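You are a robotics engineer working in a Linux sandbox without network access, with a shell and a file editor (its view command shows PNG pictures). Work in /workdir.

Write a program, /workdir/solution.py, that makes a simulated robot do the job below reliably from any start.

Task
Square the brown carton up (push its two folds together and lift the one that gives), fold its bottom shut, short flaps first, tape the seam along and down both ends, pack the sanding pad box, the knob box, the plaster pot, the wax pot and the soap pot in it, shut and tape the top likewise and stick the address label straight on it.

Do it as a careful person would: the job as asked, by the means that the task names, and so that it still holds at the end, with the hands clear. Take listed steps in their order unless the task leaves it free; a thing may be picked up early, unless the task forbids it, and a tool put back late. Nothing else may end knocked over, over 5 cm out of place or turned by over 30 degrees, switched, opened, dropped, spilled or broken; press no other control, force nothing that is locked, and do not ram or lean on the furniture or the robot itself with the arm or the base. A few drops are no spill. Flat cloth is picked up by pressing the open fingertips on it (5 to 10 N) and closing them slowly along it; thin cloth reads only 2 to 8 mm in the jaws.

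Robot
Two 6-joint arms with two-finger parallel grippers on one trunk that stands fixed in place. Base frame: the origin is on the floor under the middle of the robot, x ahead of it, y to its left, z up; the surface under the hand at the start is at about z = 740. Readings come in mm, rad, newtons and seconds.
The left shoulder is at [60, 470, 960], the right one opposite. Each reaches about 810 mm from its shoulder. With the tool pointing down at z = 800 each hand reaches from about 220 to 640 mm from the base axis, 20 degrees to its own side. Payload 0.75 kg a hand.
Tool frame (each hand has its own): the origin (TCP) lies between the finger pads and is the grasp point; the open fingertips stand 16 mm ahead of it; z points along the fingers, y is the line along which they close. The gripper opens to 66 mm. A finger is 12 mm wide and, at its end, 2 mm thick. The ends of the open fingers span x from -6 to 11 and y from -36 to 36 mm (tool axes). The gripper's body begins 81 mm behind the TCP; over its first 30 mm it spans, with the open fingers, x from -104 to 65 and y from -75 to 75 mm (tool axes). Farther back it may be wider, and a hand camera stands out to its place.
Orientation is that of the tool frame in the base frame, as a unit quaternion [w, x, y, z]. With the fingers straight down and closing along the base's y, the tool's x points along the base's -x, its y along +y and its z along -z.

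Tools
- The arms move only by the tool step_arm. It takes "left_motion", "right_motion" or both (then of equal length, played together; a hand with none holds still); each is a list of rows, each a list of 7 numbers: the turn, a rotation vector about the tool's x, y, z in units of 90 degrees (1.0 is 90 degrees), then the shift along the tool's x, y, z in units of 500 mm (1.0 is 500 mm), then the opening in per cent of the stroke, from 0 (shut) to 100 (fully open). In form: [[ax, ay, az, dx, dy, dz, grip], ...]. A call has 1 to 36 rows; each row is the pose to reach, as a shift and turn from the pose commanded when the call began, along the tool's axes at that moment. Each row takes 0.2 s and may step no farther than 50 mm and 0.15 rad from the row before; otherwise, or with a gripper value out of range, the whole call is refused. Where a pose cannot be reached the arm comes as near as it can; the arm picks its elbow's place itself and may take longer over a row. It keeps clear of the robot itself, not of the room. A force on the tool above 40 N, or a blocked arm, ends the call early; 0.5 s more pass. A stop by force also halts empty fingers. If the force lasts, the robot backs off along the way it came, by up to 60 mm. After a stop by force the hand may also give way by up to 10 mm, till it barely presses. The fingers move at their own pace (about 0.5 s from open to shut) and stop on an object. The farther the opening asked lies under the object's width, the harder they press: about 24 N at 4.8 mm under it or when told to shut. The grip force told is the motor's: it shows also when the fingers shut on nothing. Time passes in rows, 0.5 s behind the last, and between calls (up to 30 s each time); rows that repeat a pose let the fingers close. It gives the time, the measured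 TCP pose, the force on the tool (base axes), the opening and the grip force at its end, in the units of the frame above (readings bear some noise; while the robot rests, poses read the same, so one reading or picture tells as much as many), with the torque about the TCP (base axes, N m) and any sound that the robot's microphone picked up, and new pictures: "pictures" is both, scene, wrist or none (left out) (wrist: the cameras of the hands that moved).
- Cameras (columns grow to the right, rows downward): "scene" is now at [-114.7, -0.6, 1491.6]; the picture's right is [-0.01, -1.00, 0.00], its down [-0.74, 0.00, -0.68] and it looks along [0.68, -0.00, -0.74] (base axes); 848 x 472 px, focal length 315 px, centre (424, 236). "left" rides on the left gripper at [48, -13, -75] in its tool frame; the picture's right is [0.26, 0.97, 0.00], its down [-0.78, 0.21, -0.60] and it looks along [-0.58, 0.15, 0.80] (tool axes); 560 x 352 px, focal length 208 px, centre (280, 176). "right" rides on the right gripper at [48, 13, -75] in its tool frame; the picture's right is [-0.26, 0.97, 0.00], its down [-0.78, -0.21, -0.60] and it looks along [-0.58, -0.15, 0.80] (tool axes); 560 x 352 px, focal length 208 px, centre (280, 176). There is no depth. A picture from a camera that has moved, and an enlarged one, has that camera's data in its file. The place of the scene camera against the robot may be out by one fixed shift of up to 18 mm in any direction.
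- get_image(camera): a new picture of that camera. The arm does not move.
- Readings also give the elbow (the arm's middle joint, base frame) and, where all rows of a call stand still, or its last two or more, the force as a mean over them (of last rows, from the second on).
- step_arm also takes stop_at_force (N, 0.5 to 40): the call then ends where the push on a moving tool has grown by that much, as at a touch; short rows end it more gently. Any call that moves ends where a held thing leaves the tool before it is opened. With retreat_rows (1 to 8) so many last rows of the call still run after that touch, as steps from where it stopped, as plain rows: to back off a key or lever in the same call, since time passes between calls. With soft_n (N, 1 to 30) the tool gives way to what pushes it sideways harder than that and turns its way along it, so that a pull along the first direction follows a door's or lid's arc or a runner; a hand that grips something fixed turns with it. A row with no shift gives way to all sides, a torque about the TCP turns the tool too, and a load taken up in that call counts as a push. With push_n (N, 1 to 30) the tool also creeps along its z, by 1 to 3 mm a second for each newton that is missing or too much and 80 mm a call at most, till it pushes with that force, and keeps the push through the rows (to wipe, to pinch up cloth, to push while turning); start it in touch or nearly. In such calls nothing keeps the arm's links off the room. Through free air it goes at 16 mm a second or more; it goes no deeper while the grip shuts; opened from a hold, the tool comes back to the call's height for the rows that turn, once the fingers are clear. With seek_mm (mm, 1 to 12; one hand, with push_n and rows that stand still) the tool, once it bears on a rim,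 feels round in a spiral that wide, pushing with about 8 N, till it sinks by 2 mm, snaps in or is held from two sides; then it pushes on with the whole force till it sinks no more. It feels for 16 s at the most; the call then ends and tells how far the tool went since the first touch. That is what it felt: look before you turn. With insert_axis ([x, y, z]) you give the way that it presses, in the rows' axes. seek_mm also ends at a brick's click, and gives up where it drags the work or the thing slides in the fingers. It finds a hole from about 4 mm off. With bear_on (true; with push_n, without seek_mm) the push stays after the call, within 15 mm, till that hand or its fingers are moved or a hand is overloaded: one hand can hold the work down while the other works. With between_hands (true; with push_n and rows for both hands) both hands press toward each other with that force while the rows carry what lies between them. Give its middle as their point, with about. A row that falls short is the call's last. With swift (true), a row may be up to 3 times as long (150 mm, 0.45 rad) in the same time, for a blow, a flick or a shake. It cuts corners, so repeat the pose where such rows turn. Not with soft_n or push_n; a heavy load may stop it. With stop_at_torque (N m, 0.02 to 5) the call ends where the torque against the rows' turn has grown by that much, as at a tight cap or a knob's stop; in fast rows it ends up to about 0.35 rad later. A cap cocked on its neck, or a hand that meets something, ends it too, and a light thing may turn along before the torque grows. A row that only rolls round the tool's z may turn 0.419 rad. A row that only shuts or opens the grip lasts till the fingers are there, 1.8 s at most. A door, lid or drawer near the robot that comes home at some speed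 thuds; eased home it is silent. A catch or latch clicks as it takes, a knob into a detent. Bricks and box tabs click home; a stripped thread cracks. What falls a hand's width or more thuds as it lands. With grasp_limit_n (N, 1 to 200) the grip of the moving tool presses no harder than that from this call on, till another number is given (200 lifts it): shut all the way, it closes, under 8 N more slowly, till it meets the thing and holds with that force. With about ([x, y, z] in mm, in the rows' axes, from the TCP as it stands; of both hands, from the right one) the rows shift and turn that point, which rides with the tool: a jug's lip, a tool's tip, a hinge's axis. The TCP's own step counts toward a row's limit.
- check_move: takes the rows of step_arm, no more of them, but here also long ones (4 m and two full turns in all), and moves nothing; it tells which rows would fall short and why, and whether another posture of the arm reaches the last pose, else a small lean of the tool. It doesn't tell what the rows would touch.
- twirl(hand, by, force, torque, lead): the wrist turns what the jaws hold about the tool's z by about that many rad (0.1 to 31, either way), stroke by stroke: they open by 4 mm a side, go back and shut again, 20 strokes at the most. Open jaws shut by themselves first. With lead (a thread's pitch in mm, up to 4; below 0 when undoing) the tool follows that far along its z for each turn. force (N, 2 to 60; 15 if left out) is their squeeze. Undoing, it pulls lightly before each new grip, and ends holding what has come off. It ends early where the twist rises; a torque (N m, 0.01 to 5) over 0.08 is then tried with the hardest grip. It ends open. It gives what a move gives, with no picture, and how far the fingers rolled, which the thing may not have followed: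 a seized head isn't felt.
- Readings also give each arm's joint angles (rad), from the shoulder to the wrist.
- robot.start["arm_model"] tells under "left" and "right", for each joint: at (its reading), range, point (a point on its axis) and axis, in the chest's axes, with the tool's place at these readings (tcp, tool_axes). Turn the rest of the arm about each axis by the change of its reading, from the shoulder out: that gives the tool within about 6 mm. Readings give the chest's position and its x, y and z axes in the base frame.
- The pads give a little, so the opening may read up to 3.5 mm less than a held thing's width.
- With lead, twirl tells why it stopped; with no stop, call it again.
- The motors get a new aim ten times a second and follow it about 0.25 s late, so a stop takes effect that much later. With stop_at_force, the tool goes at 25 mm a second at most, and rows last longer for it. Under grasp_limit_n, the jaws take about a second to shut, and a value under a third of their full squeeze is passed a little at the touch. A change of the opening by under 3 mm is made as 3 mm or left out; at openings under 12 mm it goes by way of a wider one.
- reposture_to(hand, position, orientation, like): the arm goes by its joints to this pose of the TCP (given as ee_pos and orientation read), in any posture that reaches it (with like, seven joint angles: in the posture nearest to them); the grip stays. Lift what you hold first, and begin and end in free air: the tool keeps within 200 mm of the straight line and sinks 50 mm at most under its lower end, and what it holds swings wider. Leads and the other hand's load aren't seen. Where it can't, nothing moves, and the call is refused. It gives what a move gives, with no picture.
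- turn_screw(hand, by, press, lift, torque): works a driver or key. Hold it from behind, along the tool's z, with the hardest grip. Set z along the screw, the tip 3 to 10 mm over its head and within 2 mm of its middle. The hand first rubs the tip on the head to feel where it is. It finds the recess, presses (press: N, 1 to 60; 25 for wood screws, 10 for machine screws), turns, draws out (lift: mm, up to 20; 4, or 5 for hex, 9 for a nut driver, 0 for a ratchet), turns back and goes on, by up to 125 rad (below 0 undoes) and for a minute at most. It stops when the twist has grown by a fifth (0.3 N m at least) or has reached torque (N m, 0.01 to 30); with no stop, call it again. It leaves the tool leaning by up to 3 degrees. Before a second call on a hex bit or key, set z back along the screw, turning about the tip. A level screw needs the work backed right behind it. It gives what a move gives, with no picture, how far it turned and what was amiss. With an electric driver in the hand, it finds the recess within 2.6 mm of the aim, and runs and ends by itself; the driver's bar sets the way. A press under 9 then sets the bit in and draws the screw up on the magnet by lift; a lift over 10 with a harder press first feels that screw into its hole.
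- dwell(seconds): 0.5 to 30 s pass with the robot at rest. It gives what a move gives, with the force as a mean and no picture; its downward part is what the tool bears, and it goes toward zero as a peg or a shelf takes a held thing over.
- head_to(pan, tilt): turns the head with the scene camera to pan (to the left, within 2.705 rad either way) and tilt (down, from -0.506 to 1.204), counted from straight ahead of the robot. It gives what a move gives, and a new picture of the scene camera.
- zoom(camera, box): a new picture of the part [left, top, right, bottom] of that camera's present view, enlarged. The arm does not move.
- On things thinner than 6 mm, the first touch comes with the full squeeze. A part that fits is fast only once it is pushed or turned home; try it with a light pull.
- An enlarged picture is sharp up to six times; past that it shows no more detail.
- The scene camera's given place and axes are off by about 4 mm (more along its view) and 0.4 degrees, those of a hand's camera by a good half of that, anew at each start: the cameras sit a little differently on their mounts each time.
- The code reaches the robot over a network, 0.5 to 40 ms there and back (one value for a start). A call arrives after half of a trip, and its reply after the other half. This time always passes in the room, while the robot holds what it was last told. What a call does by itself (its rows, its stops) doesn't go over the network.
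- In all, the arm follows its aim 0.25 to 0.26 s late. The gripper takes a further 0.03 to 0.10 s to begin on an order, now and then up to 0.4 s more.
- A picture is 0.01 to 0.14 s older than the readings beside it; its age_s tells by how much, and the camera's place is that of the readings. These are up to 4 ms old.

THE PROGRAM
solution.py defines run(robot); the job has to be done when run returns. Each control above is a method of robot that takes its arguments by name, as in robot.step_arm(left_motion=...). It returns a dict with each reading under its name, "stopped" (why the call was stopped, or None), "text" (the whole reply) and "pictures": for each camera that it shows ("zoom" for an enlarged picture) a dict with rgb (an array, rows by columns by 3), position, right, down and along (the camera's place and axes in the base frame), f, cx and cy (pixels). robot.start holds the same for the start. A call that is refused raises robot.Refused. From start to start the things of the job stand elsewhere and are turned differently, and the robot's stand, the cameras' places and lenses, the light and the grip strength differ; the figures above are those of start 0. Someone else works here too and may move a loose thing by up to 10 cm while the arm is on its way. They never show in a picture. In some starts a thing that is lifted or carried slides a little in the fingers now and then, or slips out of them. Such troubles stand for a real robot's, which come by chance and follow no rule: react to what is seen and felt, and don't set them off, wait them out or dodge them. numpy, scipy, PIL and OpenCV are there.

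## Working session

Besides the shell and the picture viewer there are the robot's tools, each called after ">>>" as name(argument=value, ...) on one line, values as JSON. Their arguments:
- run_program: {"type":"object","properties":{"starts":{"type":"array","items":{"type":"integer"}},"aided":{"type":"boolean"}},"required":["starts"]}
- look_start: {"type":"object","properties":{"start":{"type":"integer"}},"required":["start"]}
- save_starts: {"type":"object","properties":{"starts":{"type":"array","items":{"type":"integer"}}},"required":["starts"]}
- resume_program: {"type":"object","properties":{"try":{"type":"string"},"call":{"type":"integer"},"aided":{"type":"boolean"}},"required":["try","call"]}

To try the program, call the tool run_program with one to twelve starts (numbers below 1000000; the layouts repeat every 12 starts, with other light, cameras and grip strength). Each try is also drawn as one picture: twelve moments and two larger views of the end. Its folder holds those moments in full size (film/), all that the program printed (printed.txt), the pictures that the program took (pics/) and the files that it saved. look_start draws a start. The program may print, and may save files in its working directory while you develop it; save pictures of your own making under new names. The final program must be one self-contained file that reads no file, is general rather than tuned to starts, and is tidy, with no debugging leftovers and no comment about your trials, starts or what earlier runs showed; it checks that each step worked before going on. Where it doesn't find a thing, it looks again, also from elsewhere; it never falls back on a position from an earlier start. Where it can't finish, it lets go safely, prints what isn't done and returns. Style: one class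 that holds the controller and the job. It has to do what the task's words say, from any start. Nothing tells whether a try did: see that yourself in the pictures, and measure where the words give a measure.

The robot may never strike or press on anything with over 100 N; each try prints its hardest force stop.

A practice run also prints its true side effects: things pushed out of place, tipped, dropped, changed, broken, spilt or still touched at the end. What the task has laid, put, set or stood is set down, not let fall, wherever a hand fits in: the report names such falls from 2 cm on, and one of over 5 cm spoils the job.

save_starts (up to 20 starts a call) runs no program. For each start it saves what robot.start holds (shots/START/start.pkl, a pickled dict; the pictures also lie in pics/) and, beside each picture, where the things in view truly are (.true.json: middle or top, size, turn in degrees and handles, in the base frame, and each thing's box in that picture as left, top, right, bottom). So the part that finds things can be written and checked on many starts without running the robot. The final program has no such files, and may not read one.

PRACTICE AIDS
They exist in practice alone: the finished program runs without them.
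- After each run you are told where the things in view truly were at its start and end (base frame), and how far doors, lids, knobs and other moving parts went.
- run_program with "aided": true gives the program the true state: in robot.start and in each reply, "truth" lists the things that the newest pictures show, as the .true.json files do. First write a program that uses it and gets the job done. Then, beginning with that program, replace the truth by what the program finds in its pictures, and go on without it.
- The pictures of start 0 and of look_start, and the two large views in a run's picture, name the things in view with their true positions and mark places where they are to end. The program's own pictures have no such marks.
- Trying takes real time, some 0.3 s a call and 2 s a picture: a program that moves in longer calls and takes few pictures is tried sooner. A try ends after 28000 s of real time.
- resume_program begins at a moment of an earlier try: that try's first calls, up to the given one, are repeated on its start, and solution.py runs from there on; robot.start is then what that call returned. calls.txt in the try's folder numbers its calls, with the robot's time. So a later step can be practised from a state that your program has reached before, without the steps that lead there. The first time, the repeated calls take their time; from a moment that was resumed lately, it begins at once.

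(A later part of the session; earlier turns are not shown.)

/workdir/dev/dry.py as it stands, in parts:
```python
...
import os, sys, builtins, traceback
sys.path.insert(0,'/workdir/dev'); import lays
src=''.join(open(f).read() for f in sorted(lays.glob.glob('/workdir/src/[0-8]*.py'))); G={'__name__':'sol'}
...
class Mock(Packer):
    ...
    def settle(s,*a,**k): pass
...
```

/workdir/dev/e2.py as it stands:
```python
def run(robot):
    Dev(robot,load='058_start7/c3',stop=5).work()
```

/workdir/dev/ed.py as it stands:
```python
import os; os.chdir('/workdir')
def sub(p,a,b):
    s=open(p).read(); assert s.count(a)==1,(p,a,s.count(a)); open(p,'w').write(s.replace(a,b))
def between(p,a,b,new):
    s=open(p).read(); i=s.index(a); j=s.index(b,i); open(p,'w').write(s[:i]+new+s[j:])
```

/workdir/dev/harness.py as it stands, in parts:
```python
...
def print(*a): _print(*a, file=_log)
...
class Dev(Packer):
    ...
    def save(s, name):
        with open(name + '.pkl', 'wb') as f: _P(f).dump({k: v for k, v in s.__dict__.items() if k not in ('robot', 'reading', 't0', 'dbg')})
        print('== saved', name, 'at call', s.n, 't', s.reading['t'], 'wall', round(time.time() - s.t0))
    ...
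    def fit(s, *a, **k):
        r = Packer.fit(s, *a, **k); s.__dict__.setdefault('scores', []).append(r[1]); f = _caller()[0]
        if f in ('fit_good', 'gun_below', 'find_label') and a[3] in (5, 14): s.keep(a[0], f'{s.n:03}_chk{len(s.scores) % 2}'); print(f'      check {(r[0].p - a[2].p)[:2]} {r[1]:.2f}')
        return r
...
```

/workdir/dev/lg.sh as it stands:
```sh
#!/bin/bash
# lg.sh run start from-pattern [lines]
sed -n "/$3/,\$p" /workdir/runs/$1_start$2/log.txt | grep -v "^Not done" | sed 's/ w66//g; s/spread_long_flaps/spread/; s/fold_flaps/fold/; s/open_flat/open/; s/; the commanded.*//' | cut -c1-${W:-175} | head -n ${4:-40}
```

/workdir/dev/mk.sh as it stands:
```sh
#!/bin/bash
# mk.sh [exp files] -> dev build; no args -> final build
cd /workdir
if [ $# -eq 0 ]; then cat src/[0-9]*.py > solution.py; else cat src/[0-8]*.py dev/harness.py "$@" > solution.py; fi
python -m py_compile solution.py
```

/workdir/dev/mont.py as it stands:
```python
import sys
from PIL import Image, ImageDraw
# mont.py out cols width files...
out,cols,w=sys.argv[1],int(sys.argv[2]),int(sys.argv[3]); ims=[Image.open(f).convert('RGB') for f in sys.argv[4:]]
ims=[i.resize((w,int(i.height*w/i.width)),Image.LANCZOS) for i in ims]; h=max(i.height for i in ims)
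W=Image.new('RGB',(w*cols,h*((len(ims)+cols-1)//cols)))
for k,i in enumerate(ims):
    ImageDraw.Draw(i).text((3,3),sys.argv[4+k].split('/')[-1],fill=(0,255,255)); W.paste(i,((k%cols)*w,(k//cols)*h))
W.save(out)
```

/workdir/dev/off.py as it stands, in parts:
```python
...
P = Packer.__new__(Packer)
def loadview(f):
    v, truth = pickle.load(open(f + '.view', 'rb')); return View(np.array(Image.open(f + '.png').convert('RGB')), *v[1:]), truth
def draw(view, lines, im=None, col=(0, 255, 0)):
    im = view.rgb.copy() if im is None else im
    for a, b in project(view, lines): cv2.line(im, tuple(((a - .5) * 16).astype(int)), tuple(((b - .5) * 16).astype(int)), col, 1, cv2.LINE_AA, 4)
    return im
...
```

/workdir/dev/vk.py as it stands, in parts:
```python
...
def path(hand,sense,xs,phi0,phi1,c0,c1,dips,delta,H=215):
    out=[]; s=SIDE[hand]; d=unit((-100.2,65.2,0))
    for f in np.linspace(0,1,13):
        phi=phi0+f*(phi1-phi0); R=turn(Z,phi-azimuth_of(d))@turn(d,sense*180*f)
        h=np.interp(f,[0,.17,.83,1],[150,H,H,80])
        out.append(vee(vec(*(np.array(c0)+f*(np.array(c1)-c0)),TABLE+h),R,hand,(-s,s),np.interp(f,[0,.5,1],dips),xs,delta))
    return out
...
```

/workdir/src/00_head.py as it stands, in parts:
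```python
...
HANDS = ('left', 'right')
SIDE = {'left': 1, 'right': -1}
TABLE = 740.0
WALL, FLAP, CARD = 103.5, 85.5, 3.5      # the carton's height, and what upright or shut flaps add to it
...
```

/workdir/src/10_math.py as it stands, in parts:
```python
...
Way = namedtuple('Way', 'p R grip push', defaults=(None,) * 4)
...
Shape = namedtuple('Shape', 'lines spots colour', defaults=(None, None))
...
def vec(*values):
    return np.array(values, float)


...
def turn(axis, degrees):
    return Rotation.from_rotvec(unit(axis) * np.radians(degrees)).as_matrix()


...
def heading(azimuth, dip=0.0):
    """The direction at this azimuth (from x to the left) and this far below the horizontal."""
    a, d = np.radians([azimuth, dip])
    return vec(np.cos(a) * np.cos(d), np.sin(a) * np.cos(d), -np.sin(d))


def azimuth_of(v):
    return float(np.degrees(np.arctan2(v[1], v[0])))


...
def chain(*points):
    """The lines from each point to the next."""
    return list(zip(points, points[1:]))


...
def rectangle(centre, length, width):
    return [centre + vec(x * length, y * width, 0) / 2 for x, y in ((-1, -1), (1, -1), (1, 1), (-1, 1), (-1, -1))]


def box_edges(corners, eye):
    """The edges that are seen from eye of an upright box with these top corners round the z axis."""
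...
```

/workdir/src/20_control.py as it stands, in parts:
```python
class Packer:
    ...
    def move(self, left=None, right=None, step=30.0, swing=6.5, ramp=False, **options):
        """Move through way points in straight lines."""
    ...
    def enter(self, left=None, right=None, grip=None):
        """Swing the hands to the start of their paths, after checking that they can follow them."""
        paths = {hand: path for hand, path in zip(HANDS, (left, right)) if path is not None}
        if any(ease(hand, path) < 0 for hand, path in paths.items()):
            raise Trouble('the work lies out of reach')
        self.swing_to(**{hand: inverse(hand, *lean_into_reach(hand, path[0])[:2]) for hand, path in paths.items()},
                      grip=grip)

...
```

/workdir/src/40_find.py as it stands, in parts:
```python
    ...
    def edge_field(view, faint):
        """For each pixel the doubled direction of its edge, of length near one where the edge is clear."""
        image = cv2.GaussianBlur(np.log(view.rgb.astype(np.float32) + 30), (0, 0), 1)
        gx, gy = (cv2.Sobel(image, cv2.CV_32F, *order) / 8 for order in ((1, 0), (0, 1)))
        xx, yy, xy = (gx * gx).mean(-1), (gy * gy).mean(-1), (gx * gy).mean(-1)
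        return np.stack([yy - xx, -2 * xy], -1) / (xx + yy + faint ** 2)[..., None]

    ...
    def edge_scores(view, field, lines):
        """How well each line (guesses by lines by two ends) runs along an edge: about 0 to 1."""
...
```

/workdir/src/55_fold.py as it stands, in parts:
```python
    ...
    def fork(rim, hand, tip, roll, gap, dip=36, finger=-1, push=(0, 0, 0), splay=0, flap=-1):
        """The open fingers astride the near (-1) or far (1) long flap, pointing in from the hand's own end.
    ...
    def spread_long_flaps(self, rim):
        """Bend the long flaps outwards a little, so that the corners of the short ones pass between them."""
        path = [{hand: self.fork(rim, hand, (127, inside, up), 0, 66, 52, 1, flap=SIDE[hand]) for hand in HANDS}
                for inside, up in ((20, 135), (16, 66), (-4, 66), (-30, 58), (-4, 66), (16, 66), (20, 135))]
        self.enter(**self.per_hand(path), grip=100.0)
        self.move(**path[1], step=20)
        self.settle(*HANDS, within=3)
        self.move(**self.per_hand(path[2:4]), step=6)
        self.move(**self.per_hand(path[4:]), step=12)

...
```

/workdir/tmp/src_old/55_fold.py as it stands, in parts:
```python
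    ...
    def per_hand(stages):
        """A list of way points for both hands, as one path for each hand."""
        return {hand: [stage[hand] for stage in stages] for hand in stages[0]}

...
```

```bash
cd /workdir && for g in 0 24 40; do sed -i "s/self.fork(rim, hand, (127, inside, up), 0, [0-9]*, 52, 1, flap=SIDE\[hand\])/self.fork(rim, hand, (127, inside, up), 0, $g, 52, 1, flap=SIDE[hand])/" src/55_fold.py; echo gap $g; python dev/dry.py 0 | grep -i -E "spread|reach"; done
```

```text
gap 0
gap 24
bottom spread_long_flaps:959 HANDS 0:10
he top spread_long_flaps:959 HANDS 0:10
gap 40
bottom spread_long_flaps:959 HANDS 0:-2
he top spread_long_flaps:959 HANDS 0:-2
```

```bash
cd /workdir && python - <<'E'
import sys; sys.path.insert(0,'dev')
from ed import *
sub('src/55_fold.py',"(127, inside, up), 0, 40, 52, 1, flap","(127, inside, up), 0, 0, 52, 1, flap")
sub('src/55_fold.py',"""        self.enter(**self.per_hand(path), grip=100.0)
        self.move(**path[1], step=20)""","""        self.enter(**self.per_hand(path), grip=0.0)
        self.move(**path[1], step=20)""")
E
python dev/dry.py 0 | tail -20; dev/mk.sh dev/e2.py; tail -3 runs/058_start7/log.txt | cut -c1-200; grep "== saved" runs/058_start*/log.txt
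```

```text
0    goal [420.  96.] -87 t 677 calls 251
tom up stand_up:867 left deck 0:16
tom up stand_up:868 left deck 0:16
tom up stand_up:869 left deck 0:21
tom up stand_up:872 left deck 0:20
tom up stand_up:872 right deck 0:20
tom up stand_up:873 left deck 0:20
tom up stand_up:873 right deck 0:20
bottom draw_tape:1085 HANDS 0:13
ad box pack:1158 left soap pot 0:-0
he top draw_tape:1077 right leaflet swing 0:14
he top draw_tape:1085 HANDS 0:13
bel on stick_label:1216 right deck 0:22
bel on stick_label:1218 right deck 0:11
bel on stick_label:1224 right deck 0:22
bel on stick_label:1225 right deck 0:13
bel on stick_label:1226 right deck 0:14
== FAILED shut and tape the bottom
[180] fail:0 | l(346,-3,923) e(0,0,0)0d F(0,-0,3) w56 | r(456,-194,1003) e(0,0,0)0d F(4,2,2) w62 || (297,-110,903)-5/106 bb93 bt31 lw90
Not done: shut and tape the bottom, turn the carton over, pack the sanding pad box, pack the knob box, pack the plaster pot, pack the wax pot, pack the soap pot, shut and tape the top, stick the label
runs/058_start4/log.txt:== saved c1 at call 38 t 47.0 wall 128
runs/058_start4/log.txt:== saved c2 at call 103 t 159.2 wall 365
runs/058_start4/log.txt:== saved c3 at call 140 t 198.7 wall 486
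runs/058_start7/log.txt:== saved c1 at call 38 t 48.3 wall 134
runs/058_start7/log.txt:== saved c2 at call 105 t 164.6 wall 386
runs/058_start7/log.txt:== saved c3 at call 142 t 205.8 wall 513
runs/058_start9/log.txt:== saved c1 at call 38 t 47.5 wall 131
```

>>> resume_program(try="058_start7", call=142, aided=true)

```text
start 7: the program ran to its end; ended at 252 s after 35 calls; force stops 0; side effects: parcel left bottom is still touched; parcel front bottom is still touched; picture: runs/059_start7/film.png
truly, at the start (base frame, mm): brown carton middle [471.0, 67.0, 742.0], turned -107.0 degrees; sanding pad box middle [400.0, 382.0, 766.0], turned -179.0 degrees; brown carton inside top [429.0, 80.0, 828.0], turned -107.0 degrees; knob box middle [442.0, 471.0, 769.0], turned -179.0 degrees; plaster pot middle [443.0, 293.0, 780.0], turned -179.0 degrees; wax pot middle [356.0, 470.0, 769.0], turned -179.0 degrees; soap pot middle [356.0, 292.0, 783.0], turned -179.0 degrees; address label middle [448.0, -448.0, 815.0], turned -84.0 degrees; brown carton back bottom flap middle [332.0, -68.0, 752.0], turned to 0.0 degrees (shut 90.0, open 0.0); brown carton back wall middle [421.0, -96.0, 752.0], turned to 178.0 degrees (shut 90.0, open 0.0); brown carton front bottom flap middle [381.0, 94.0, 742.0], turned to 0.0 degrees (shut 90.0, open 0.0); brown carton left bottom flap middle [395.0, 127.0, 749.0], turned to 0.0 degrees (shut 90.0, open 0.0); brown carton left wall middle [481.0, 100.0, 749.0], turned to 2.0 degrees (shut 90.0, open 0.0); brown carton back top flap middle [511.0, -123.0, 752.0], turned to 0.0 degrees (shut 90.0, open 0.0); goods board middle [400.0, 382.0, 744.0], turned -179.0 degrees; brown carton front top flap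 middle [561.0, 39.0, 742.0], turned to 0.0 degrees (shut 90.0, open 0.0)
truly, at the end (base frame, mm): brown carton middle [318.0, -56.0, 876.0], turned -29.0 degrees; sanding pad box middle [400.0, 382.0, 766.0], turned -179.0 degrees; brown carton inside top [361.0, 20.0, 921.0], turned -29.0 degrees; knob box middle [442.0, 471.0, 769.0], turned -179.0 degrees; plaster pot middle [443.0, 293.0, 780.0], turned -179.0 degrees; wax pot middle [356.0, 470.0, 769.0], turned -179.0 degrees; soap pot middle [356.0, 292.0, 783.0], turned -179.0 degrees; address label middle [448.0, -448.0, 815.0], turned -84.0 degrees; brown carton left bottom flap middle [292.0, 60.0, 919.0], turned to 95.8 degrees (shut 90.0, open 0.0); brown carton front bottom flap middle [314.0, -63.0, 969.0], turned to -11.4 degrees (shut 90.0, open 0.0); brown carton left wall middle [254.0, 81.0, 876.0], turned to 90.8 degrees (shut 90.0, open 0.0); brown carton back wall middle [402.0, 97.0, 876.0], turned to 89.2 degrees (shut 90.0, open 0.0); brown carton back bottom flap middle [404.0, 102.0, 970.0], turned to -7.8 degrees (shut 90.0, open 0.0); brown carton right bottom flap middle [458.0, -35.0, 965.0], turned to 11.7 degrees (shut 90.0, open 0.0); brown carton front top flap middle [317.0, -58.0, 783.0], turned to -4.2 degrees (shut 90.0, open 0.0); brown carton right wall middle [466.0, -39.0, 876.0], turned to 90.8 degrees (shut 90.0, open 0.0)
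truly, parts that move: brown carton back bottom flap turns from 90 (shut) to 0 (open) degrees: 0 at the start, -23 to 0.2 on the way, -7.8 at the end; brown carton back wall turns from 90 (shut) to 0 (open) degrees: 178 at the start, 45 to 178 on the way, 89.2 at the end; brown carton front bottom flap turns from 90 (shut) to 0 (open) degrees: 0 at the start, -24.2 to 1.1 on the way, -11.4 at the end; brown carton left bottom flap turns from 90 (shut) to 0 (open) degrees: 0 at the start, -1.7 to 106.6 on the way, 95.8 at the end; brown carton left wall turns from 90 (shut) to 0 (open) degrees: 2 at the start, 2 to 135 on the way, 90.8 at the end; brown carton back top flap turns from 90 (shut) to 0 (open) degrees: 0 at the start, 0 to 1.3 on the way, 1.3 at the end; brown carton front top flap turns from 90 (shut) to 0 (open) degrees: 0 at the start, -15.4 to 1 on the way, -4.2 at the end; brown carton left top flap turns from 90 (shut) to 0 (open) degrees: 0 at the start, -0.1 to 0 on the way, -0.1 at the end
```

```bash
cd /workdir && W=220 dev/lg.sh 059 7 'step 4' 40; ls runs/059_start7/*.jpg | head -30
```

```text
== step 4 shut and tape the bottom
[143] see carton (391,-43)-39.6 0.51  | true (387,-44)-38.0
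[145] spread:5 | l(6,66,253) e(-3,-2,1)1d F(1,-2,4) w0 | r(-4,-68,250) e(3,-1,-2)1d F(4,3,2) w0 || (332,-112,876)-38/90 ft1.0 lb-1.4 lw89
[149] spread:7 | l(6,98,245) e(-12,-12,1)2d F(3,-12,3) w0 | r(-9,-111,249) e(1,4,5)1d F(9,9,2) w0 || (328,-112,876)-47/90 bb-23 fb-22 lb-1.4 lw99
[151] spread:8 | l(6,71,315) e(3,5,-6)1d F(-4,7,-3) w0 | r(-5,-66,320) e(1,-2,-1)0d F(-8,-6,-4) w0 || (322,-96,876)-50/90 bb-8 bt1.3 fb-7 lb-1.4 lw97
[153] fold:22 | l(-131,-67,245) e(5,4,-0)1d F(-0,-2,2) | r(136,-73,248) e(3,-2,2)1d F(1,0,2) || (322,-96,876)-50/90 bb-8 fb-7 lb-1.4 lw97
[157] fold:24 | l(-72,-73,220) e(3,-7,23)3d F(2,-4,28) | r(103,-74,208) e(15,-19,12)3d F(-4,-10,28) || (328,-101,876)-49/90 bb-19 fb-17 lb67 lw99 rb14
[159] fold:25 | r(91,-49,193) e(7,-17,-10)3d F(-8,-9,15) w52 || (349,-66,874)-38/89 fb-23 ft-15 lb107 lw88 rb31
[161] fold:26 | l(-137,-61,236) e(0,-2,1)0d F(1,-6,-2) || (350,-65,874)-38/89 bb-8 fb-23 ft-15 lb106 lw88 rb31
[163] fold:27 | l(-47,74,257) e(-2,-3,4)0d F(0,-1,3) || (350,-65,874)-38/89 bb-8 fb-23 lb106 lw88 rb31
[165] fold:28 | l(-54,-10,223) e(-11,-4,-9)1d F(-1,4,1) || (350,-65,874)-38/89 bb-8 fb-23 lb106 lw88 rb31
[167] fold:29 | l(-59,-11,218) e(-9,-5,-5)1d F(4,-5,0) || (350,-65,874)-38/89 bb-8 fb-24 lb106 lw88 rb32
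[169] fold:30 | r(143,-67,256) e(1,1,-5)0d F(11,3,0) w62 || (324,-64,876)-29/90 bb-8 fb-11 ft-4 lb67 lw84 rb12
[171] fold:32 | l(-65,-4,174) e(-6,0,-15)2d F(0,-3,4) w55 || (318,-56,876)-29/90 bb-8 fb-11 ft-4 lb95 lw90 rb12
[173] fold:33 | r(199,-168,319) e(0,-2,-2)1d F(10,1,0) w62 || (318,-56,876)-29/90 bb-8 fb-11 ft-4 lb95 lw91 rb12
[176] see carton None 0.22  | true (360,21)-29.0
Trying to shut and tape the bottom: the carton is not seen.
== FAILED shut and tape the bottom
[176] fail:0 | l(338,-4,913) e(-7,1,-16)2d F(-0,-2,3) w55 | r(210,-555,999) e(-0,2,0)1d F(2,-1,2) w62 || (318,-56,876)-29/90 bb-8 fb-11 ft-4 lb96 lw91 rb12
runs/059_start7/146_sprea5.jpg
runs/059_start7/150_sprea7.jpg
runs/059_start7/152_sprea8.jpg
runs/059_start7/154_fold_22.jpg
runs/059_start7/158_fold_24.jpg
runs/059_start7/160_fold_25.jpg
runs/059_start7/162_fold_26.jpg
runs/059_start7/164_fold_27.jpg
runs/059_start7/166_fold_28.jpg
runs/059_start7/168_fold_29.jpg
runs/059_start7/170_fold_30.jpg
runs/059_start7/172_fold_32.jpg
runs/059_start7/174_fold_33.jpg
runs/059_start7/177_fail0.jpg
```

```bash
cd /workdir/runs/059_start7 && python ../../dev/mont.py /workdir/tmp/m.jpg 2 1500 146_sprea5.jpg 150_sprea7.jpg 152_sprea8.jpg 158_fold_24.jpg
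```

```text
(no output)
```

View /workdir/tmp/m.jpg

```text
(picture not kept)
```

```bash
cd /workdir && python - <<'E'
import sys; sys.path.insert(0,'dev')
from ed import *
between('src/55_fold.py',"        path = [{hand: self.fork(rim, hand, (127","    def fold_flaps","""        path = [{hand: self.fork(rim, hand, (120, inside, up), 0, 36, 48, flap=SIDE[hand]) for hand in HANDS}
                for inside, up in ((16, 135), (16, 68), (0, 68), (-20, 66), (0, 68), (12, 68), (12, 135))]
        self.enter(**self.per_hand(path), grip=55.0)
        self.move(**path[1], step=20)
        self.settle(*HANDS, within=2.5)
        self.move(**self.per_hand(path[2:4]), step=6)
        self.move(**self.per_hand(path[4:]), step=12)

""")
E
python dev/dry.py 0 | grep -E "spread|reach|calls"; dev/mk.sh dev/e2.py
```

```text
0    goal [420.  96.] -87 t 676 calls 251
```

>>> resume_program(try="058_start7", call=142, aided=true)

```text
start 7: the program ran to its end; ended at 311 s after 75 calls; force stops 0; side effects: parcel left is still touched; parcel back bottom is still touched; parcel gun is still touched; picture: runs/060_start7/film.png
truly, at the start (base frame, mm): brown carton middle [471.0, 67.0, 742.0], turned -107.0 degrees; sanding pad box middle [400.0, 382.0, 766.0], turned -179.0 degrees; brown carton inside top [429.0, 80.0, 828.0], turned -107.0 degrees; knob box middle [442.0, 471.0, 769.0], turned -179.0 degrees; plaster pot middle [443.0, 293.0, 780.0], turned -179.0 degrees; wax pot middle [356.0, 470.0, 769.0], turned -179.0 degrees; soap pot middle [356.0, 292.0, 783.0], turned -179.0 degrees; address label middle [448.0, -448.0, 815.0], turned -84.0 degrees; brown carton back bottom flap middle [332.0, -68.0, 752.0], turned to 0.0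 degrees (shut 90.0, open 0.0); brown carton back wall middle [421.0, -96.0, 752.0], turned to 178.0 degrees (shut 90.0, open 0.0); brown carton front bottom flap middle [381.0, 94.0, 742.0], turned to 0.0 degrees (shut 90.0, open 0.0); brown carton left bottom flap middle [395.0, 127.0, 749.0], turned to 0.0 degrees (shut 90.0, open 0.0); brown carton left wall middle [481.0, 100.0, 749.0], turned to 2.0 degrees (shut 90.0, open 0.0); brown carton back top flap middle [511.0, -123.0, 752.0], turned to 0.0 degrees (shut 90.0, open 0.0); goods board middle [400.0, 382.0, 744.0], turned -179.0 degrees; brown carton front top flap middle [561.0, 39.0, 742.0], turned to 0.0 degrees (shut 90.0, open 0.0)
truly, at the end (base frame, mm): brown carton middle [278.0, -106.0, 876.0], turned -31.0 degrees; sanding pad box middle [400.0, 382.0, 766.0], turned -179.0 degrees; brown carton inside top [322.0, -32.0, 921.0], turned -31.0 degrees; knob box middle [442.0, 471.0, 769.0], turned -179.0 degrees; plaster pot middle [443.0, 293.0, 780.0], turned -179.0 degrees; wax pot middle [356.0, 470.0, 769.0], turned -179.0 degrees; soap pot middle [356.0, 292.0, 783.0], turned -179.0 degrees; address label middle [448.0, -448.0, 815.0], turned -84.0 degrees; brown carton back bottom flap middle [340.0, 12.0, 943.0], turned to 68.9 degrees (shut 90.0, open 0.0); brown carton right bottom flap middle [387.0, -71.0, 924.0], turned to 88.8 degrees (shut 90.0, open 0.0); red tape gun middle [380.0, -37.0, 1075.0], turned -42.0 degrees; brown carton back wall middle [361.0, 47.0, 876.0], turned to 87.9 degrees (shut 90.0, open 0.0); brown carton right wall middle [425.0, -92.0, 876.0], turned to 92.1 degrees (shut 90.0, open 0.0); brown carton front bottom flap middle [294.0, -79.0, 957.0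], turned to 46.8 degrees (shut 90.0, open 0.0); brown carton left bottom flap middle [253.0, 12.0, 924.0], turned to 89.2 degrees (shut 90.0, open 0.0); brown carton back top flap middle [361.0, 47.0, 783.0], turned to -1.0 degrees (shut 90.0, open 0.0)
truly, parts that move: brown carton back bottom flap turns from 90 (shut) to 0 (open) degrees: 0 at the start, -7.3 to 77.5 on the way, 68.9 at the end; brown carton back wall turns from 90 (shut) to 0 (open) degrees: 178 at the start, 87.9 to 178 on the way, 87.9 at the end; brown carton front bottom flap turns from 90 (shut) to 0 (open) degrees: 0 at the start, -7.5 to 82.2 on the way, 46.8 at the end; brown carton left bottom flap turns from 90 (shut) to 0 (open) degrees: 0 at the start, -1.4 to 107.1 on the way, 89.2 at the end; brown carton left wall turns from 90 (shut) to 0 (open) degrees: 2 at the start, 2 to 90.3 on the way, 88.8 at the end; brown carton back top flap turns from 90 (shut) to 0 (open) degrees: 0 at the start, -3.7 to 1.1 on the way, -1 at the end; brown carton front top flap turns from 90 (shut) to 0 (open) degrees: 0 at the start, 0 to 1 on the way, 1 at the end; brown carton right bottom flap turns from 90 (shut) to 0 (open) degrees: 0.4 at the start, 0.4 to 108.4 on the way, 88.8 at the end
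```

```bash
cd /workdir && W=200 dev/lg.sh 060 7 'step 4' 80
```

```text
== step 4 shut and tape the bottom
[143] see carton (391,-43)-39.6 0.51  | true (387,-44)-38.0
[145] spread:5 | l(-2,84,254) e(-3,-1,-0)0d F(1,-1,3) w36 | r(4,-86,254) e(4,-2,-0)1d F(2,0,2) w36 || (332,-112,876)-38/90 fb1.0 ft1.0 lb-1.4 lw89
[150] spread:7 | l(0,106,252) e(-11,-13,0)2d F(2,-10,-0) w37 | r(-0,-118,253) e(3,4,1)1d F(8,9,0) w37 || (330,-113,876)-38/90 bb-7 fb-8 lb-1.4 lw90
[152] spread:8 | l(-0,93,317) e(1,2,-4)1d F(-0,0,-4) w36 | r(1,-91,320) e(1,-1,-1)1d F(-0,0,-4) w36 || (335,-110,876)-38/90 bb-1.4 fb-1.3 lb-1.4 lw90
[154] fold:22 | l(-130,-72,248) e(1,-1,3)1d F(-1,-2,2) | r(138,-72,247) e(5,-3,2)0d F(1,0,2) || (335,-110,876)-38/90 bb-1.4 fb-1.3 lb-1.4 lw90
[159] fold:24 | l(-76,-64,193) e(6,2,-3)1d F(4,-7,15) w65 | r(72,-72,192) e(-7,4,-4)3d F(-11,-1,14) w65 || (330,-107,876)-38/90 bb-1.4 fb3.2 lb107 lw88 rb108
[161] fold:25 | r(65,-43,198) e(-9,5,-5)4d F(-2,4,15) w49 || (331,-106,876)-38/90 bb-1.4 fb59 lb107 lw88 rb102
[163] fold:26 | l(-138,-57,235) e(2,2,0)0d F(1,-6,-1) || (335,-103,876)-40/90 bb-1.4 fb60 lb88 lw90 rb105
[165] fold:27 | l(-47,80,256) e(2,2,2)1d F(0,-1,2) || (335,-103,877)-40/90 bb-1.4 fb60 lb88 lw90 rb105
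[167] fold:28 | l(-43,12,236) e(11,5,4)1d F(4,4,8) || (334,-120,876)-35/90 bb46 fb63 lb89 lw88 rb105
[169] fold:29 | l(-52,5,229) e(7,3,6)1d F(6,-3,6) || (334,-120,876)-35/90 bb46 fb64 lb89 lw88 rb105
[171] fold:30 | r(142,-69,258) e(-0,1,-3)0d F(11,4,0) w62 || (329,-128,879)-34/90 bb46 fb63 lb89 lw88 rb89
[173] fold:32 | l(-58,-0,200) e(2,-1,11)1d F(1,-0,20) w56 || (325,-133,876)-33/90 bb77 fb82 lb90 lw88 rb89
[175] fold:33 | r(197,-166,322) e(-0,1,1)0d F(8,2,1) w62 || (325,-133,876)-33/90 bb77 bt-3.7 fb82 lb90 lw88 rb89
[178] see carton (388,-65)-33.6 0.34  | true (374,-62)-33.0
[179] see tape gun (422,-300)-1.0 0.69  | true (422,-298)0.0
[181] take_gun:6 | r(375,-315,826) e(-1,3,3)1d F(2,1,2) w46 gun(48,-17,73)(-45,1,73)
      check [-2.  -0.7] 0.82
[187] take_gun:11 | r(374,-318,747) e(0,1,-0)1d F(1,-0,2) w46 gun(49,-21,-6)(-44,-2,-6)
[189] take_gun:13 | r(374,-317,747) e(-0,1,-0)1d F(-1,-0,7) w22 gun(49,-22,-7)(-43,-2,-6)
[191] take_gun:22 | r(444,-321,1001) e(-5,-1,-12)2d F(0,0,-8) w22 gun(49,-22,30)(-23,-4,-31)
[194] draw_tape:19 | r(145,-1,121) e(-0,1,-10)1d F(10,6,-2) w22 || (326,-133,876)-33/90 bb77 fb82 lb90 lw88 rb89 gun(48,-12,32)(-22,4,-30)
[199] draw_tape:21 | r(127,6,135) e(-2,5,4)2d F(13,2,-2) w22 || (326,-132,876)-33/90 bb77 fb82 lb90 lw88 rb89 gun(48,-13,32)(-22,5,-30)
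   [201] !! heard: rip, rip
[201] draw_tape:22 | r(120,2,182) e(-6,9,1)2d F(4,-3,-8) w22 || (326,-132,876)-33/90 bb77 fb82 lb90 lw88 rb89 gun(47,-14,33)(-20,7,-31)
[203] draw_tape:23 | r(124,-9,194) e(1,-1,-7)1d F(10,5,0) w22 || (326,-132,876)-33/90 bb77 fb82 lb90 lw88 rb89 gun(46,-13,35)(-19,5,-32)
[205] draw_tape:24 | r(111,-10,196) e(15,-14,-6)3d F(3,-8,-4) w22 || (326,-132,876)-33/90 bb78 fb82 lb90 lw88 rb89 gun(45,-15,34)(-17,8,-35)
[207] draw_tape:25 | r(100,-14,194) e(31,-30,-10)5d F(6,-14,-7) w23 || (323,-133,877)-34/90 bb77 fb82 lb89 lw89 rb89 gun(45,-17,33)(-16,9,-35)
[209] draw_tape:26 | l(-12,69,211) e(-0,4,-2)1d F(-7,4,-1) w0 || (280,-104,876)-29/90 bb63 bt1.1 fb47 lb89 rb88
[211] draw_tape:28 | l(-7,66,198) e(5,2,9)2d F(-3,3,18) w0 || (280,-105,876)-30/90 bb76 fb47 lb89 rb89
[213] draw_tape:29 | r(29,3,197) e(44,-29,-8)6d F(10,-16,-10) w23 || (279,-105,876)-30/90 bb72 bt-1.0 fb47 lb89 rb88 gun(47,-19,34)(-14,9,-34)
   [215] STOPPED stopped in row 7 (right hand): the arm was blocked
[215] draw_tape:30 | r(29,5,197) e(0,0,0)0d F(3,6,1) w23 || (278,-106,876)-31/90 bb69 bt-1.0 fb47 lb89 rb89 gun(47,-20,35)(-13,8,-34)
Trying to shut and tape the bottom: stopped in row 7 (right hand): the arm was blocked
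== FAILED shut and tape the bottom
[216] fail:0 | l(417,-8,940) e(0,0,0)0d F(-2,3,1) w0 | r(415,-77,937) e(0,0,0)0d F(3,6,1) w23 || (278,-106,876)-31/90 bb69 bt-1.0 fb47 lb89 rb89
```

```bash
cd /workdir && W=200 dev/lg.sh 056 0 'step 4' 16;  W=200 dev/lg.sh 056 2 'step 4' 16; cd runs/060_start7; python ../../dev/mont.py /workdir/tmp/m.jpg 3 600 160_fold_24.jpg 162_fold_25.jpg 166_fold_27.jpg 168_fold_28.jpg 172_fold_30.jpg 174_fold_32.jpg
```

```text
== step 4 shut and tape the bottom
[173] see carton (402,-41)-38.4 0.57  | true (400,-46)-38.0
[175] fold:22 | l(-134,-74,232) e(-2,-0,-1)0d F(0,0,3) | r(135,-69,229) e(5,1,-4)1d F(8,4,1) || (346,-115,876)-38/90 lw90
[179] fold:24 | l(-80,-73,198) e(-3,-2,2)1d F(-0,-4,20) w64 | r(89,-73,196) e(5,-8,-0)3d F(-2,-2,17) w64 || (348,-115,876)-37/90 lb107 lw88 rb110
[181] fold:25 | r(76,-47,198) e(-3,-6,-5)3d F(-7,-3,16) w48 || (348,-115,876)-38/90 fb60 lb107 lw89 rb105
[183] fold:26 | l(-139,-60,233) e(-1,0,-2)0d F(1,-7,-1) || (350,-112,876)-38/90 fb58 lb88 lw89 rb105
[185] fold:27 | l(-51,77,252) e(-3,2,-1)1d F(1,-1,3) || (350,-112,876)-38/90 fb58 lb88 lw89 rb105
[187] fold:28 | l(-45,13,235) e(9,8,3)1d F(6,2,8) || (348,-120,876)-36/90 bb50 fb60 lb89 lw88 rb105
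[189] fold:29 | l(-53,3,229) e(4,3,5)1d F(6,-1,8) || (347,-120,876)-35/90 bb52 fb63 lb89 lw88 rb105
[191] fold:30 | r(143,-71,260) e(-1,-2,-1)0d F(11,2,1) w62 || (343,-126,876)-35/90 bb52 fb62 lb89 lw88 rb89
[193] fold:32 | l(-61,-7,195) e(-5,-5,6)1d F(1,-4,17) w56 || (344,-124,876)-35/90 bb90 fb90 lb90 lw88 rb90
[195] fold:33 | r(197,-171,320) e(-1,-4,-1)1d F(9,0,2) w62 || (344,-124,876)-35/90 bb90 fb90 lb90 lw88 rb90
[198] see carton (393,-49)-34.3 0.42  | true (396,-55)-35.0
[199] see tape gun (448,-279)4.8 0.62  | true (448,-282)5.0
[201] take_gun:6 | r(404,-303,828) e(-0,-1,5)1d F(1,-1,2) w46 gun(48,-16,75)(-47,1,74)
      check [-3.  2.] 0.12
== step 4 shut and tape the bottom
[147] see carton (402,-40)-39.0 0.49  | true (400,-37)-38.0
[149] fold:22 | l(-133,-72,230) e(-0,1,-2)1d F(-1,-1,2) | r(136,-69,234) e(5,0,1)1d F(4,1,2) || (346,-105,876)-38/90 lw90
[154] fold:24 | l(-76,-67,195) e(4,0,-1)0d F(2,-6,13) w65 | r(85,-71,194) e(4,-4,-2)3d F(0,1,14) w65 || (350,-108,876)-38/90 fb3 lb107 lw90 rb110
[156] fold:25 | r(75,-45,197) e(-2,-4,-6)3d F(-5,-1,12) w48 || (351,-106,876)-38/90 fb61 lb107 lw90 rb105
[158] fold:26 | l(-137,-59,239) e(2,-0,4)1d F(2,-7,-3) || (353,-104,876)-39/90 fb58 ft-2 lb87 lw91 rb105
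[160] fold:27 | l(-46,80,261) e(3,1,8)1d F(1,-1,3) || (354,-104,876)-39/90 fb58 ft-2 lb87 lw91 rb105
[162] fold:28 | l(-43,9,241) e(8,4,9)1d F(3,3,7) || (349,-111,876)-35/90 bb48 fb60 lb89 lw88 rb105
[164] fold:29 | l(-51,3,231) e(6,1,8)1d F(8,-4,4) || (349,-111,876)-35/90 bb49 fb60 lb89 lw88 rb105
[166] fold:30 | r(142,-69,263) e(0,1,2)0d F(11,3,-0) w62 || (344,-118,876)-34/90 bb49 fb60 lb89 lw88 rb89
[168] fold:32 | l(-58,-2,195) e(-0,-3,6)1d F(-1,0,14) w56 || (344,-117,876)-34/90 bb90 fb89 lb90 lw88 rb90
[170] fold:33 | r(197,-167,324) e(1,-0,3)1d F(9,2,1) w62 || (344,-117,876)-34/90 bb90 fb89 lb90 lw88 rb90
[173] see carton (392,-48)-34.3 0.38  | true (396,-47)-34.0
[174] see tape gun (416,-295)2.4 0.67  | true (421,-292)3.0
[176] take_gun:6 | r(373,-314,830) e(1,1,7)1d F(0,0,3) w46 gun(51,-19,77)(-42,-2,76)
      check [-2.3  0.7] 0.14
```

View /workdir/tmp/m.jpg

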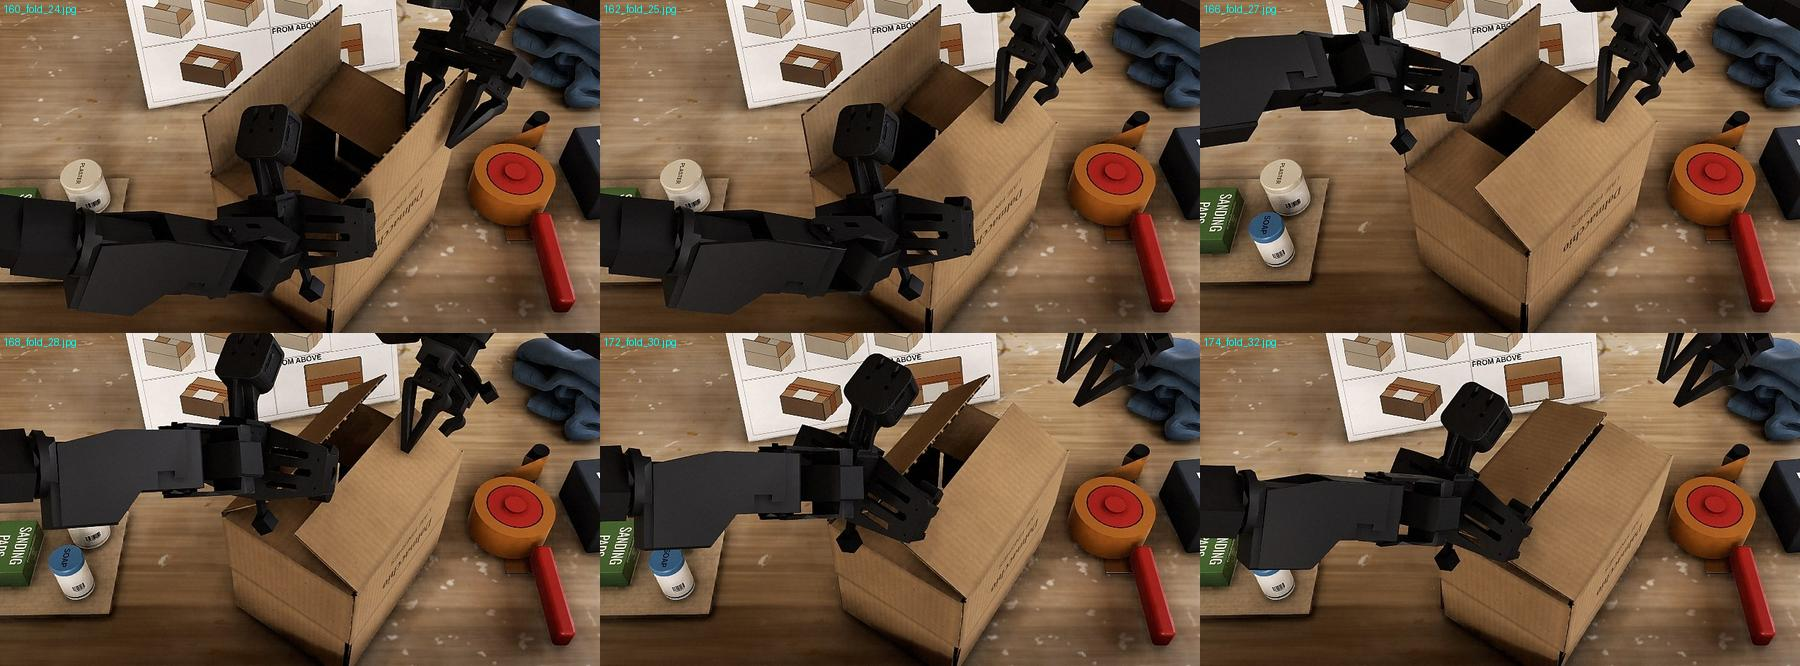

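```bash
cd /workdir && cat dev/off.py; ls runs/060_start7/*see* runs/056_start[02]/*see* runs/059_start7/*see*
```

```text
# offline use: from off import *
import glob, os, sys, pickle, json
os.chdir('/workdir')
exec(''.join(open(f).read() for f in sorted(glob.glob('src/[0-8]*.py'))))
from PIL import Image
np.set_printoptions(precision=1, suppress=True, linewidth=200)
P = Packer.__new__(Packer)
def loadview(f):
    v, truth = pickle.load(open(f + '.view', 'rb')); return View(np.array(Image.open(f + '.png').convert('RGB')), *v[1:]), truth
def draw(view, lines, im=None, col=(0, 255, 0)):
    im = view.rgb.copy() if im is None else im
    for a, b in project(view, lines): cv2.line(im, tuple(((a - .5) * 16).astype(int)), tuple(((b - .5) * 16).astype(int)), col, 1, cv2.LINE_AA, 4)
    return im
def fmt(q): return (np.degrees(q)).round().astype(int).tolist()
def follow(h, path):
    span=max(np.linalg.norm(w.p-w.R[:,2]*199.7-SHOULDER*vec(1,SIDE[h],1)) for w in path)
    try: return f'ease {ease(h,path):.2f} span {span:.0f} '+' '.join(str(fmt(inverse(h,w.p,w.R))).replace(' ','') for w in (path if len(path)<4 else [path[0],path[len(path)//2],path[-1]]))
    except Trouble: return f'UNREACH span {span:.0f}'
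runs/056_start0/039_see.png
runs/056_start0/039_see.view
runs/056_start0/040_see.png
runs/056_start0/040_see.view
runs/056_start0/041_see.png
runs/056_start0/041_see.view
runs/056_start0/053_see.png
runs/056_start0/053_see.view
runs/056_start0/065_see.png
runs/056_start0/065_see.view
runs/056_start0/077_see.png
runs/056_start0/077_see.view
runs/056_start0/135_see.png
runs/056_start0/135_see.view
runs/056_start0/172_see.png
runs/056_start0/172_see.view
runs/056_start0/173_see.png
runs/056_start0/173_see.view
runs/056_start0/198_see.png
runs/056_start0/198_see.view
runs/056_start0/199_see.png
runs/056_start0/199_see.view
runs/056_start0/211_see.png
runs/056_start0/211_see.view
runs/056_start0/223_see.png
runs/056_start0/223_see.view
runs/056_start2/039_see.png
runs/056_start2/039_see.view
runs/056_start2/040_see.png
runs/056_start2/040_see.view
runs/056_start2/041_see.png
runs/056_start2/041_see.view
runs/056_start2/053_see.png
runs/056_start2/053_see.view
runs/056_start2/109_see.png
runs/056_start2/109_see.view
runs/056_start2/146_see.png
runs/056_start2/146_see.view
runs/056_start2/147_see.png
runs/056_start2/147_see.view
runs/056_start2/173_see.png
runs/056_start2/173_see.view
runs/056_start2/174_see.png
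runs/056_start2/174_see.view
runs/056_start2/185_see.png
runs/056_start2/185_see.view
runs/056_start2/194_see.png
runs/056_start2/194_see.view
runs/059_start7/143_see.png
runs/059_start7/143_see.view
runs/059_start7/176_see.png
runs/059_start7/176_see.view
runs/060_start7/143_see.png
runs/060_start7/143_see.view
runs/060_start7/178_see.png
runs/060_start7/178_see.view
runs/060_start7/179_see.png
runs/060_start7/179_see.view
```

```bash
cd /workdir && cat > dev/t6.py <<'E'
import sys; sys.path.insert(0,'/workdir/dev')
from off import *
ims=[]
def walls(base,eye):
    lines=[]
    for a,b in chain(*rectangle(0*Z,247,177)):
        if (eye-a)[:2]@(a+b)[:2]>0:
            lines+=chain(a+(base+WALL)*Z,a,b,b+(base+WALL)*Z,a+(base+WALL)*Z)
    return lines
for f in ('060_start7/178_see','056_start0/198_see','056_start2/173_see','056_start0/173_see'):
    v,T=loadview('runs/'+f); g=Way(vec(398,-44,TABLE),turn(Z,-39)); eye=(v.origin-g.p)@g.R
    c=T['brown carton']; tc=vec(*c['centre'])+85*heading(c['yaw']+90)
    L=walls(83,eye); p,s=P.fit(v,Shape(L),g,50,12)
    L2=box_edges(rectangle(190*Z,247,177),eye); p2,s2=P.fit(v,Shape(L2),g,50,12)
    print(f,'true',tc[:2],c['yaw'],'walls',p.p[:2],round(azimuth_of(p.R[:,0]),1),round(s,2),'box',p2.p[:2],round(azimuth_of(p2.R[:,0]),1),round(s2,2))
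    LL=np.array(L)@p.R.T+p.p; print(P.edge_scores(v,P.edge_field(v,.03),LL[None]).round(2)*10)
    ims.append(cv2.resize(draw(v,LL),(848,472)))
Image.fromarray(np.vstack([np.hstack(ims[:2]),np.hstack(ims[2:])])).save('tmp/m.jpg')
E
python dev/t6.py
```

```text
060_start7/178_see true [371.3 -61.7] -33.0 walls [389. -66.] -33.8 0.43 box [378.7 -72.7] -37.1 0.33
[[8.3 2.8 6.1 0.9 1.9 3.5 8.3 5.3]]
056_start0/198_see true [392.8 -54.4] -35.0 walls [400.8 -51.1] -34.7 0.48 box [393.7 -49. ] -34.4 0.42
[[ 8.8  5.   8.   5.2 -1.5  5.7  8.8  1.2]]
056_start2/173_see true [391.5 -46.5] -34.0 walls [399.4 -49.7] -34.4 0.47 box [394.9 -48.3] -34.0 0.38
[[ 8.5  7.9  6.6  1.7 -0.9  4.8  8.5  3.2]]
056_start0/173_see true [398.3 -48. ] -38.0 walls [415. -46.] -38.4 0.5 box [415. -46.] -38.4 0.42
[[ 9.1  6.9  8.8  0.   4.7  5.1  9.1 -0.1]]
```

View /workdir/tmp/m.jpg

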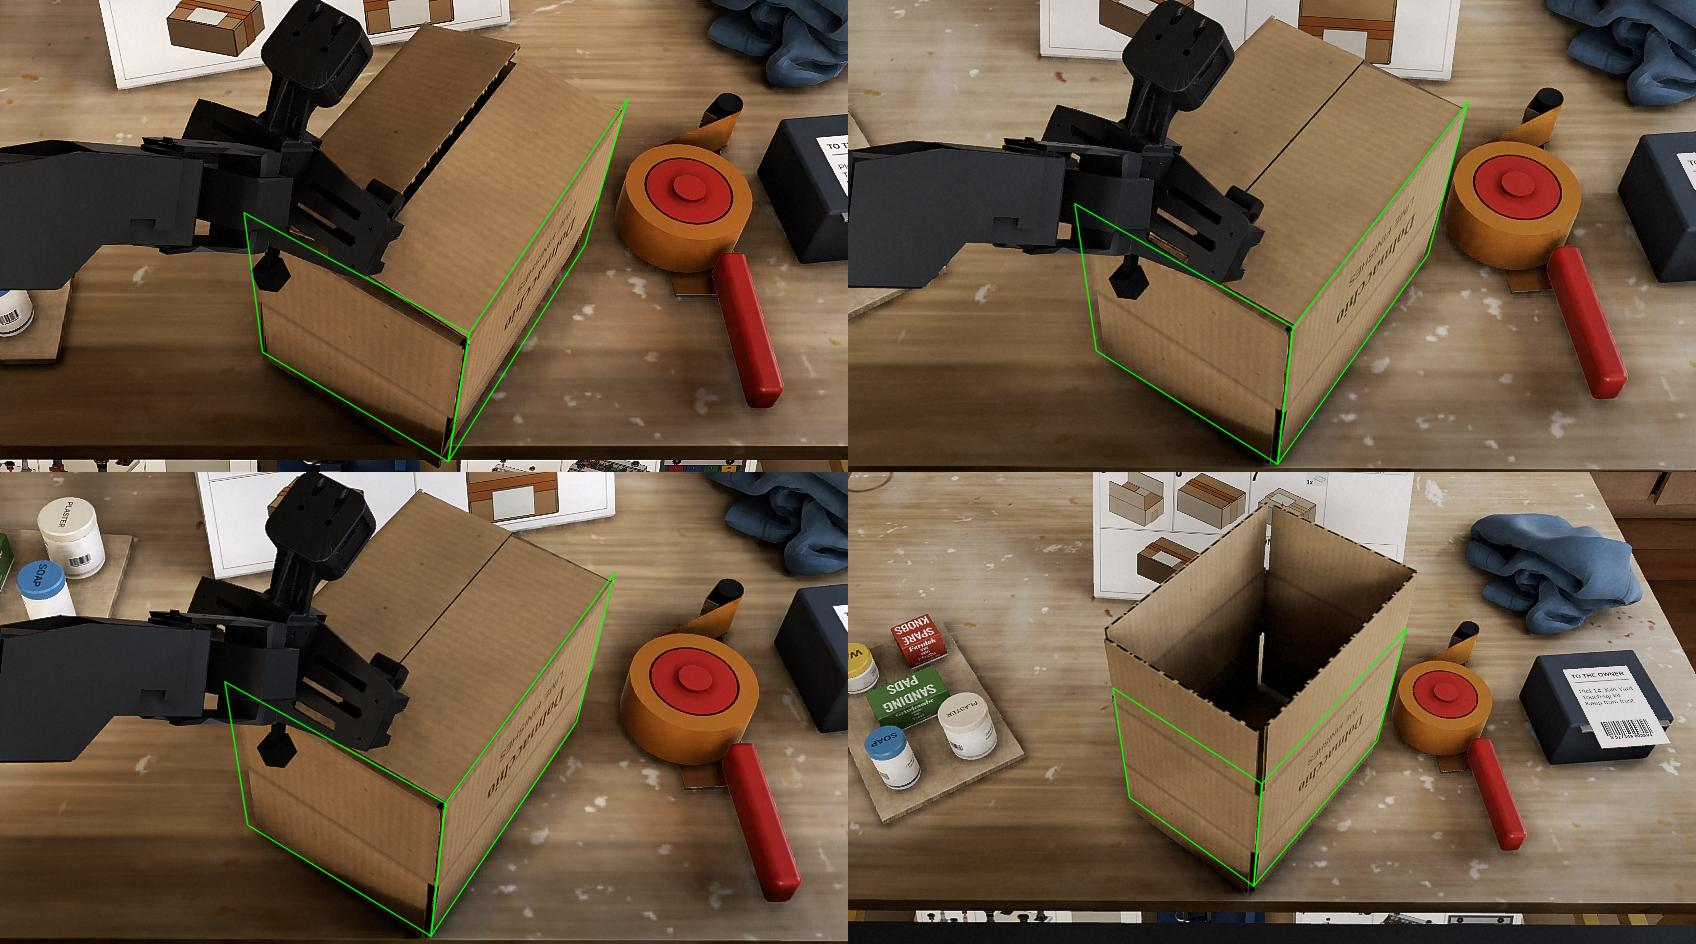

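```bash
cd /workdir && cat > dev/t6.py <<'E'
import sys,re; sys.path.insert(0,'/workdir/dev')
from off import *
def model(h,eye,top,bottom,seam=False):
    lines=[]
    for a,b in chain(*rectangle(h*Z,247,177)):
        if (eye-a)[:2]@(a+b)[:2]>0:
            lines+=[(a,b),(a,a*(1,1,.2)),(b,b*(1,1,.2))]+[(a*(1,1,0),b*(1,1,0))]*bottom
        elif top: lines+=[(a,b)]
    if seam: lines+=[(vec(0,0,h),vec(120,0,h))]
    return lines
for log in sorted(glob.glob('runs/05[6-9]_start*/log.txt')+glob.glob('runs/06*_start*/log.txt')):
  for n in re.findall(r'\[(\d+)\] see carton \(',open(log).read()):
    f=log[:-7]+f'{int(n):03}_see'; v,T=loadview(f); g=Way(vec(398,-44,TABLE),turn(Z,-39)); eye=(v.origin-g.p)@g.R
    c=T['brown carton']; tc=vec(*c['centre'])+85*heading(c['yaw']+90); shut=T['brown carton front bottom flap']['now']>45
    h=190 if shut else 272; out=f'{f[5:-4]} {"shut" if shut else "open"}'
    for top,bot,seam in ((1,1,0),(1,0,0),(0,0,0))+(((1,0,1),) if shut else ()):
        L=model(h,eye,top,bot,seam); p,s=P.fit(v,Shape(L),g,50,12); d=(p.p-tc)@p.R
        out+=f' | {d[0]:3.0f} {d[1]:3.0f} {azimuth_of(p.R[:,0])-c["yaw"]:4.1f} {s:.2f}'
    if shut:
        LL=np.array([(vec(123.5,-85,h),vec(123.5,-5,h)),(vec(123.5,5,h),vec(123.5,85,h)),(vec(0,88.5,h),vec(120,88.5,h)),(vec(0,0,h),vec(120,0,h))])@p.R.T+p.p
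        out+=str(P.edge_scores(v,cv2.GaussianBlur(P.edge_field(v,.03),(0,0),2),LL[None]).round(2)*10)
    print(out)
E
python dev/t6.py
```

```text
056_start0/172 open |   0   8  0.3 0.52 |  -1   7  0.3 0.56 |   8   9 -0.1 0.53
056_start0/173 open |  -3   8 -0.7 0.52 |  -2   7 -0.7 0.55 |   8   9 -0.1 0.50
056_start0/198 shut |  -2   5  0.6 0.45 |  -2   5  0.6 0.48 |  -2   5  0.6 0.55 |  -2   5  0.6 0.53[[3.8 5.3 0.3 7. ]]
056_start2/146 open |   5   1 -0.7 0.50 |   3   0 -0.7 0.49 |   5   1 -0.7 0.52
056_start2/147 open |   5   1 -0.7 0.49 |   2  -0 -0.7 0.49 |   2   0 -0.4 0.53
056_start2/173 shut |   2  -1 -0.7 0.41 |   2  -1 -0.4 0.43 |   3  -0 -0.4 0.49 |  -5  -3 -0.0 0.47[[5.8 1.  4.2 7.5]]
056_start4/149 open |   0   5 -0.3 0.51 |   0   5 -0.3 0.50 |   0   5 -0.4 0.47
056_start4/150 open |  -1   6 -1.6 0.51 |   1   5 -0.6 0.50 |   0   5 -0.4 0.47
056_start7/149 open |   7   4 -0.0 0.49 |   7   4 -0.0 0.50 |   7   4 -0.0 0.51
056_start7/150 open |   7   4 -0.0 0.50 |   7   4 -0.0 0.51 |   7   4 -0.0 0.52
057_start7/150 open |   6   4 -0.0 0.50 |   7   4 -0.0 0.51 |   7   4 -0.0 0.52
058_start4/140 open |  -2   4  0.6 0.55 |  -2   3  0.6 0.57 |  -2   4  0.6 0.54
058_start4/141 open |  -2   4  0.6 0.55 |  -2   4  0.6 0.56 |  -1   4  0.6 0.54
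058_start4/157 open |  -1   4  0.4 0.53 |  -1   5  0.4 0.52 |  -0   4  0.1 0.53
058_start7/142 open |   4   5 -1.3 0.52 |   3   5 -1.3 0.52 |   6   5 -0.1 0.50
058_start7/143 open |   4   5 -1.4 0.51 |   3   5 -1.3 0.52 |   5   4 -0.1 0.51
059_start7/143 open |   4   5 -1.4 0.51 |   3   5 -1.6 0.52 |   5   4 -0.1 0.52
060_start7/143 open |   4   5 -1.4 0.50 |   3   5 -1.4 0.52 |   5   4 -0.1 0.51
060_start7/178 shut |   4   2 -0.4 0.38 |   4   2 -0.4 0.42 |   4   2 -0.6 0.51 |   4   2 -0.4 0.46[[1.5 0.7 2.9 5.9]]
```

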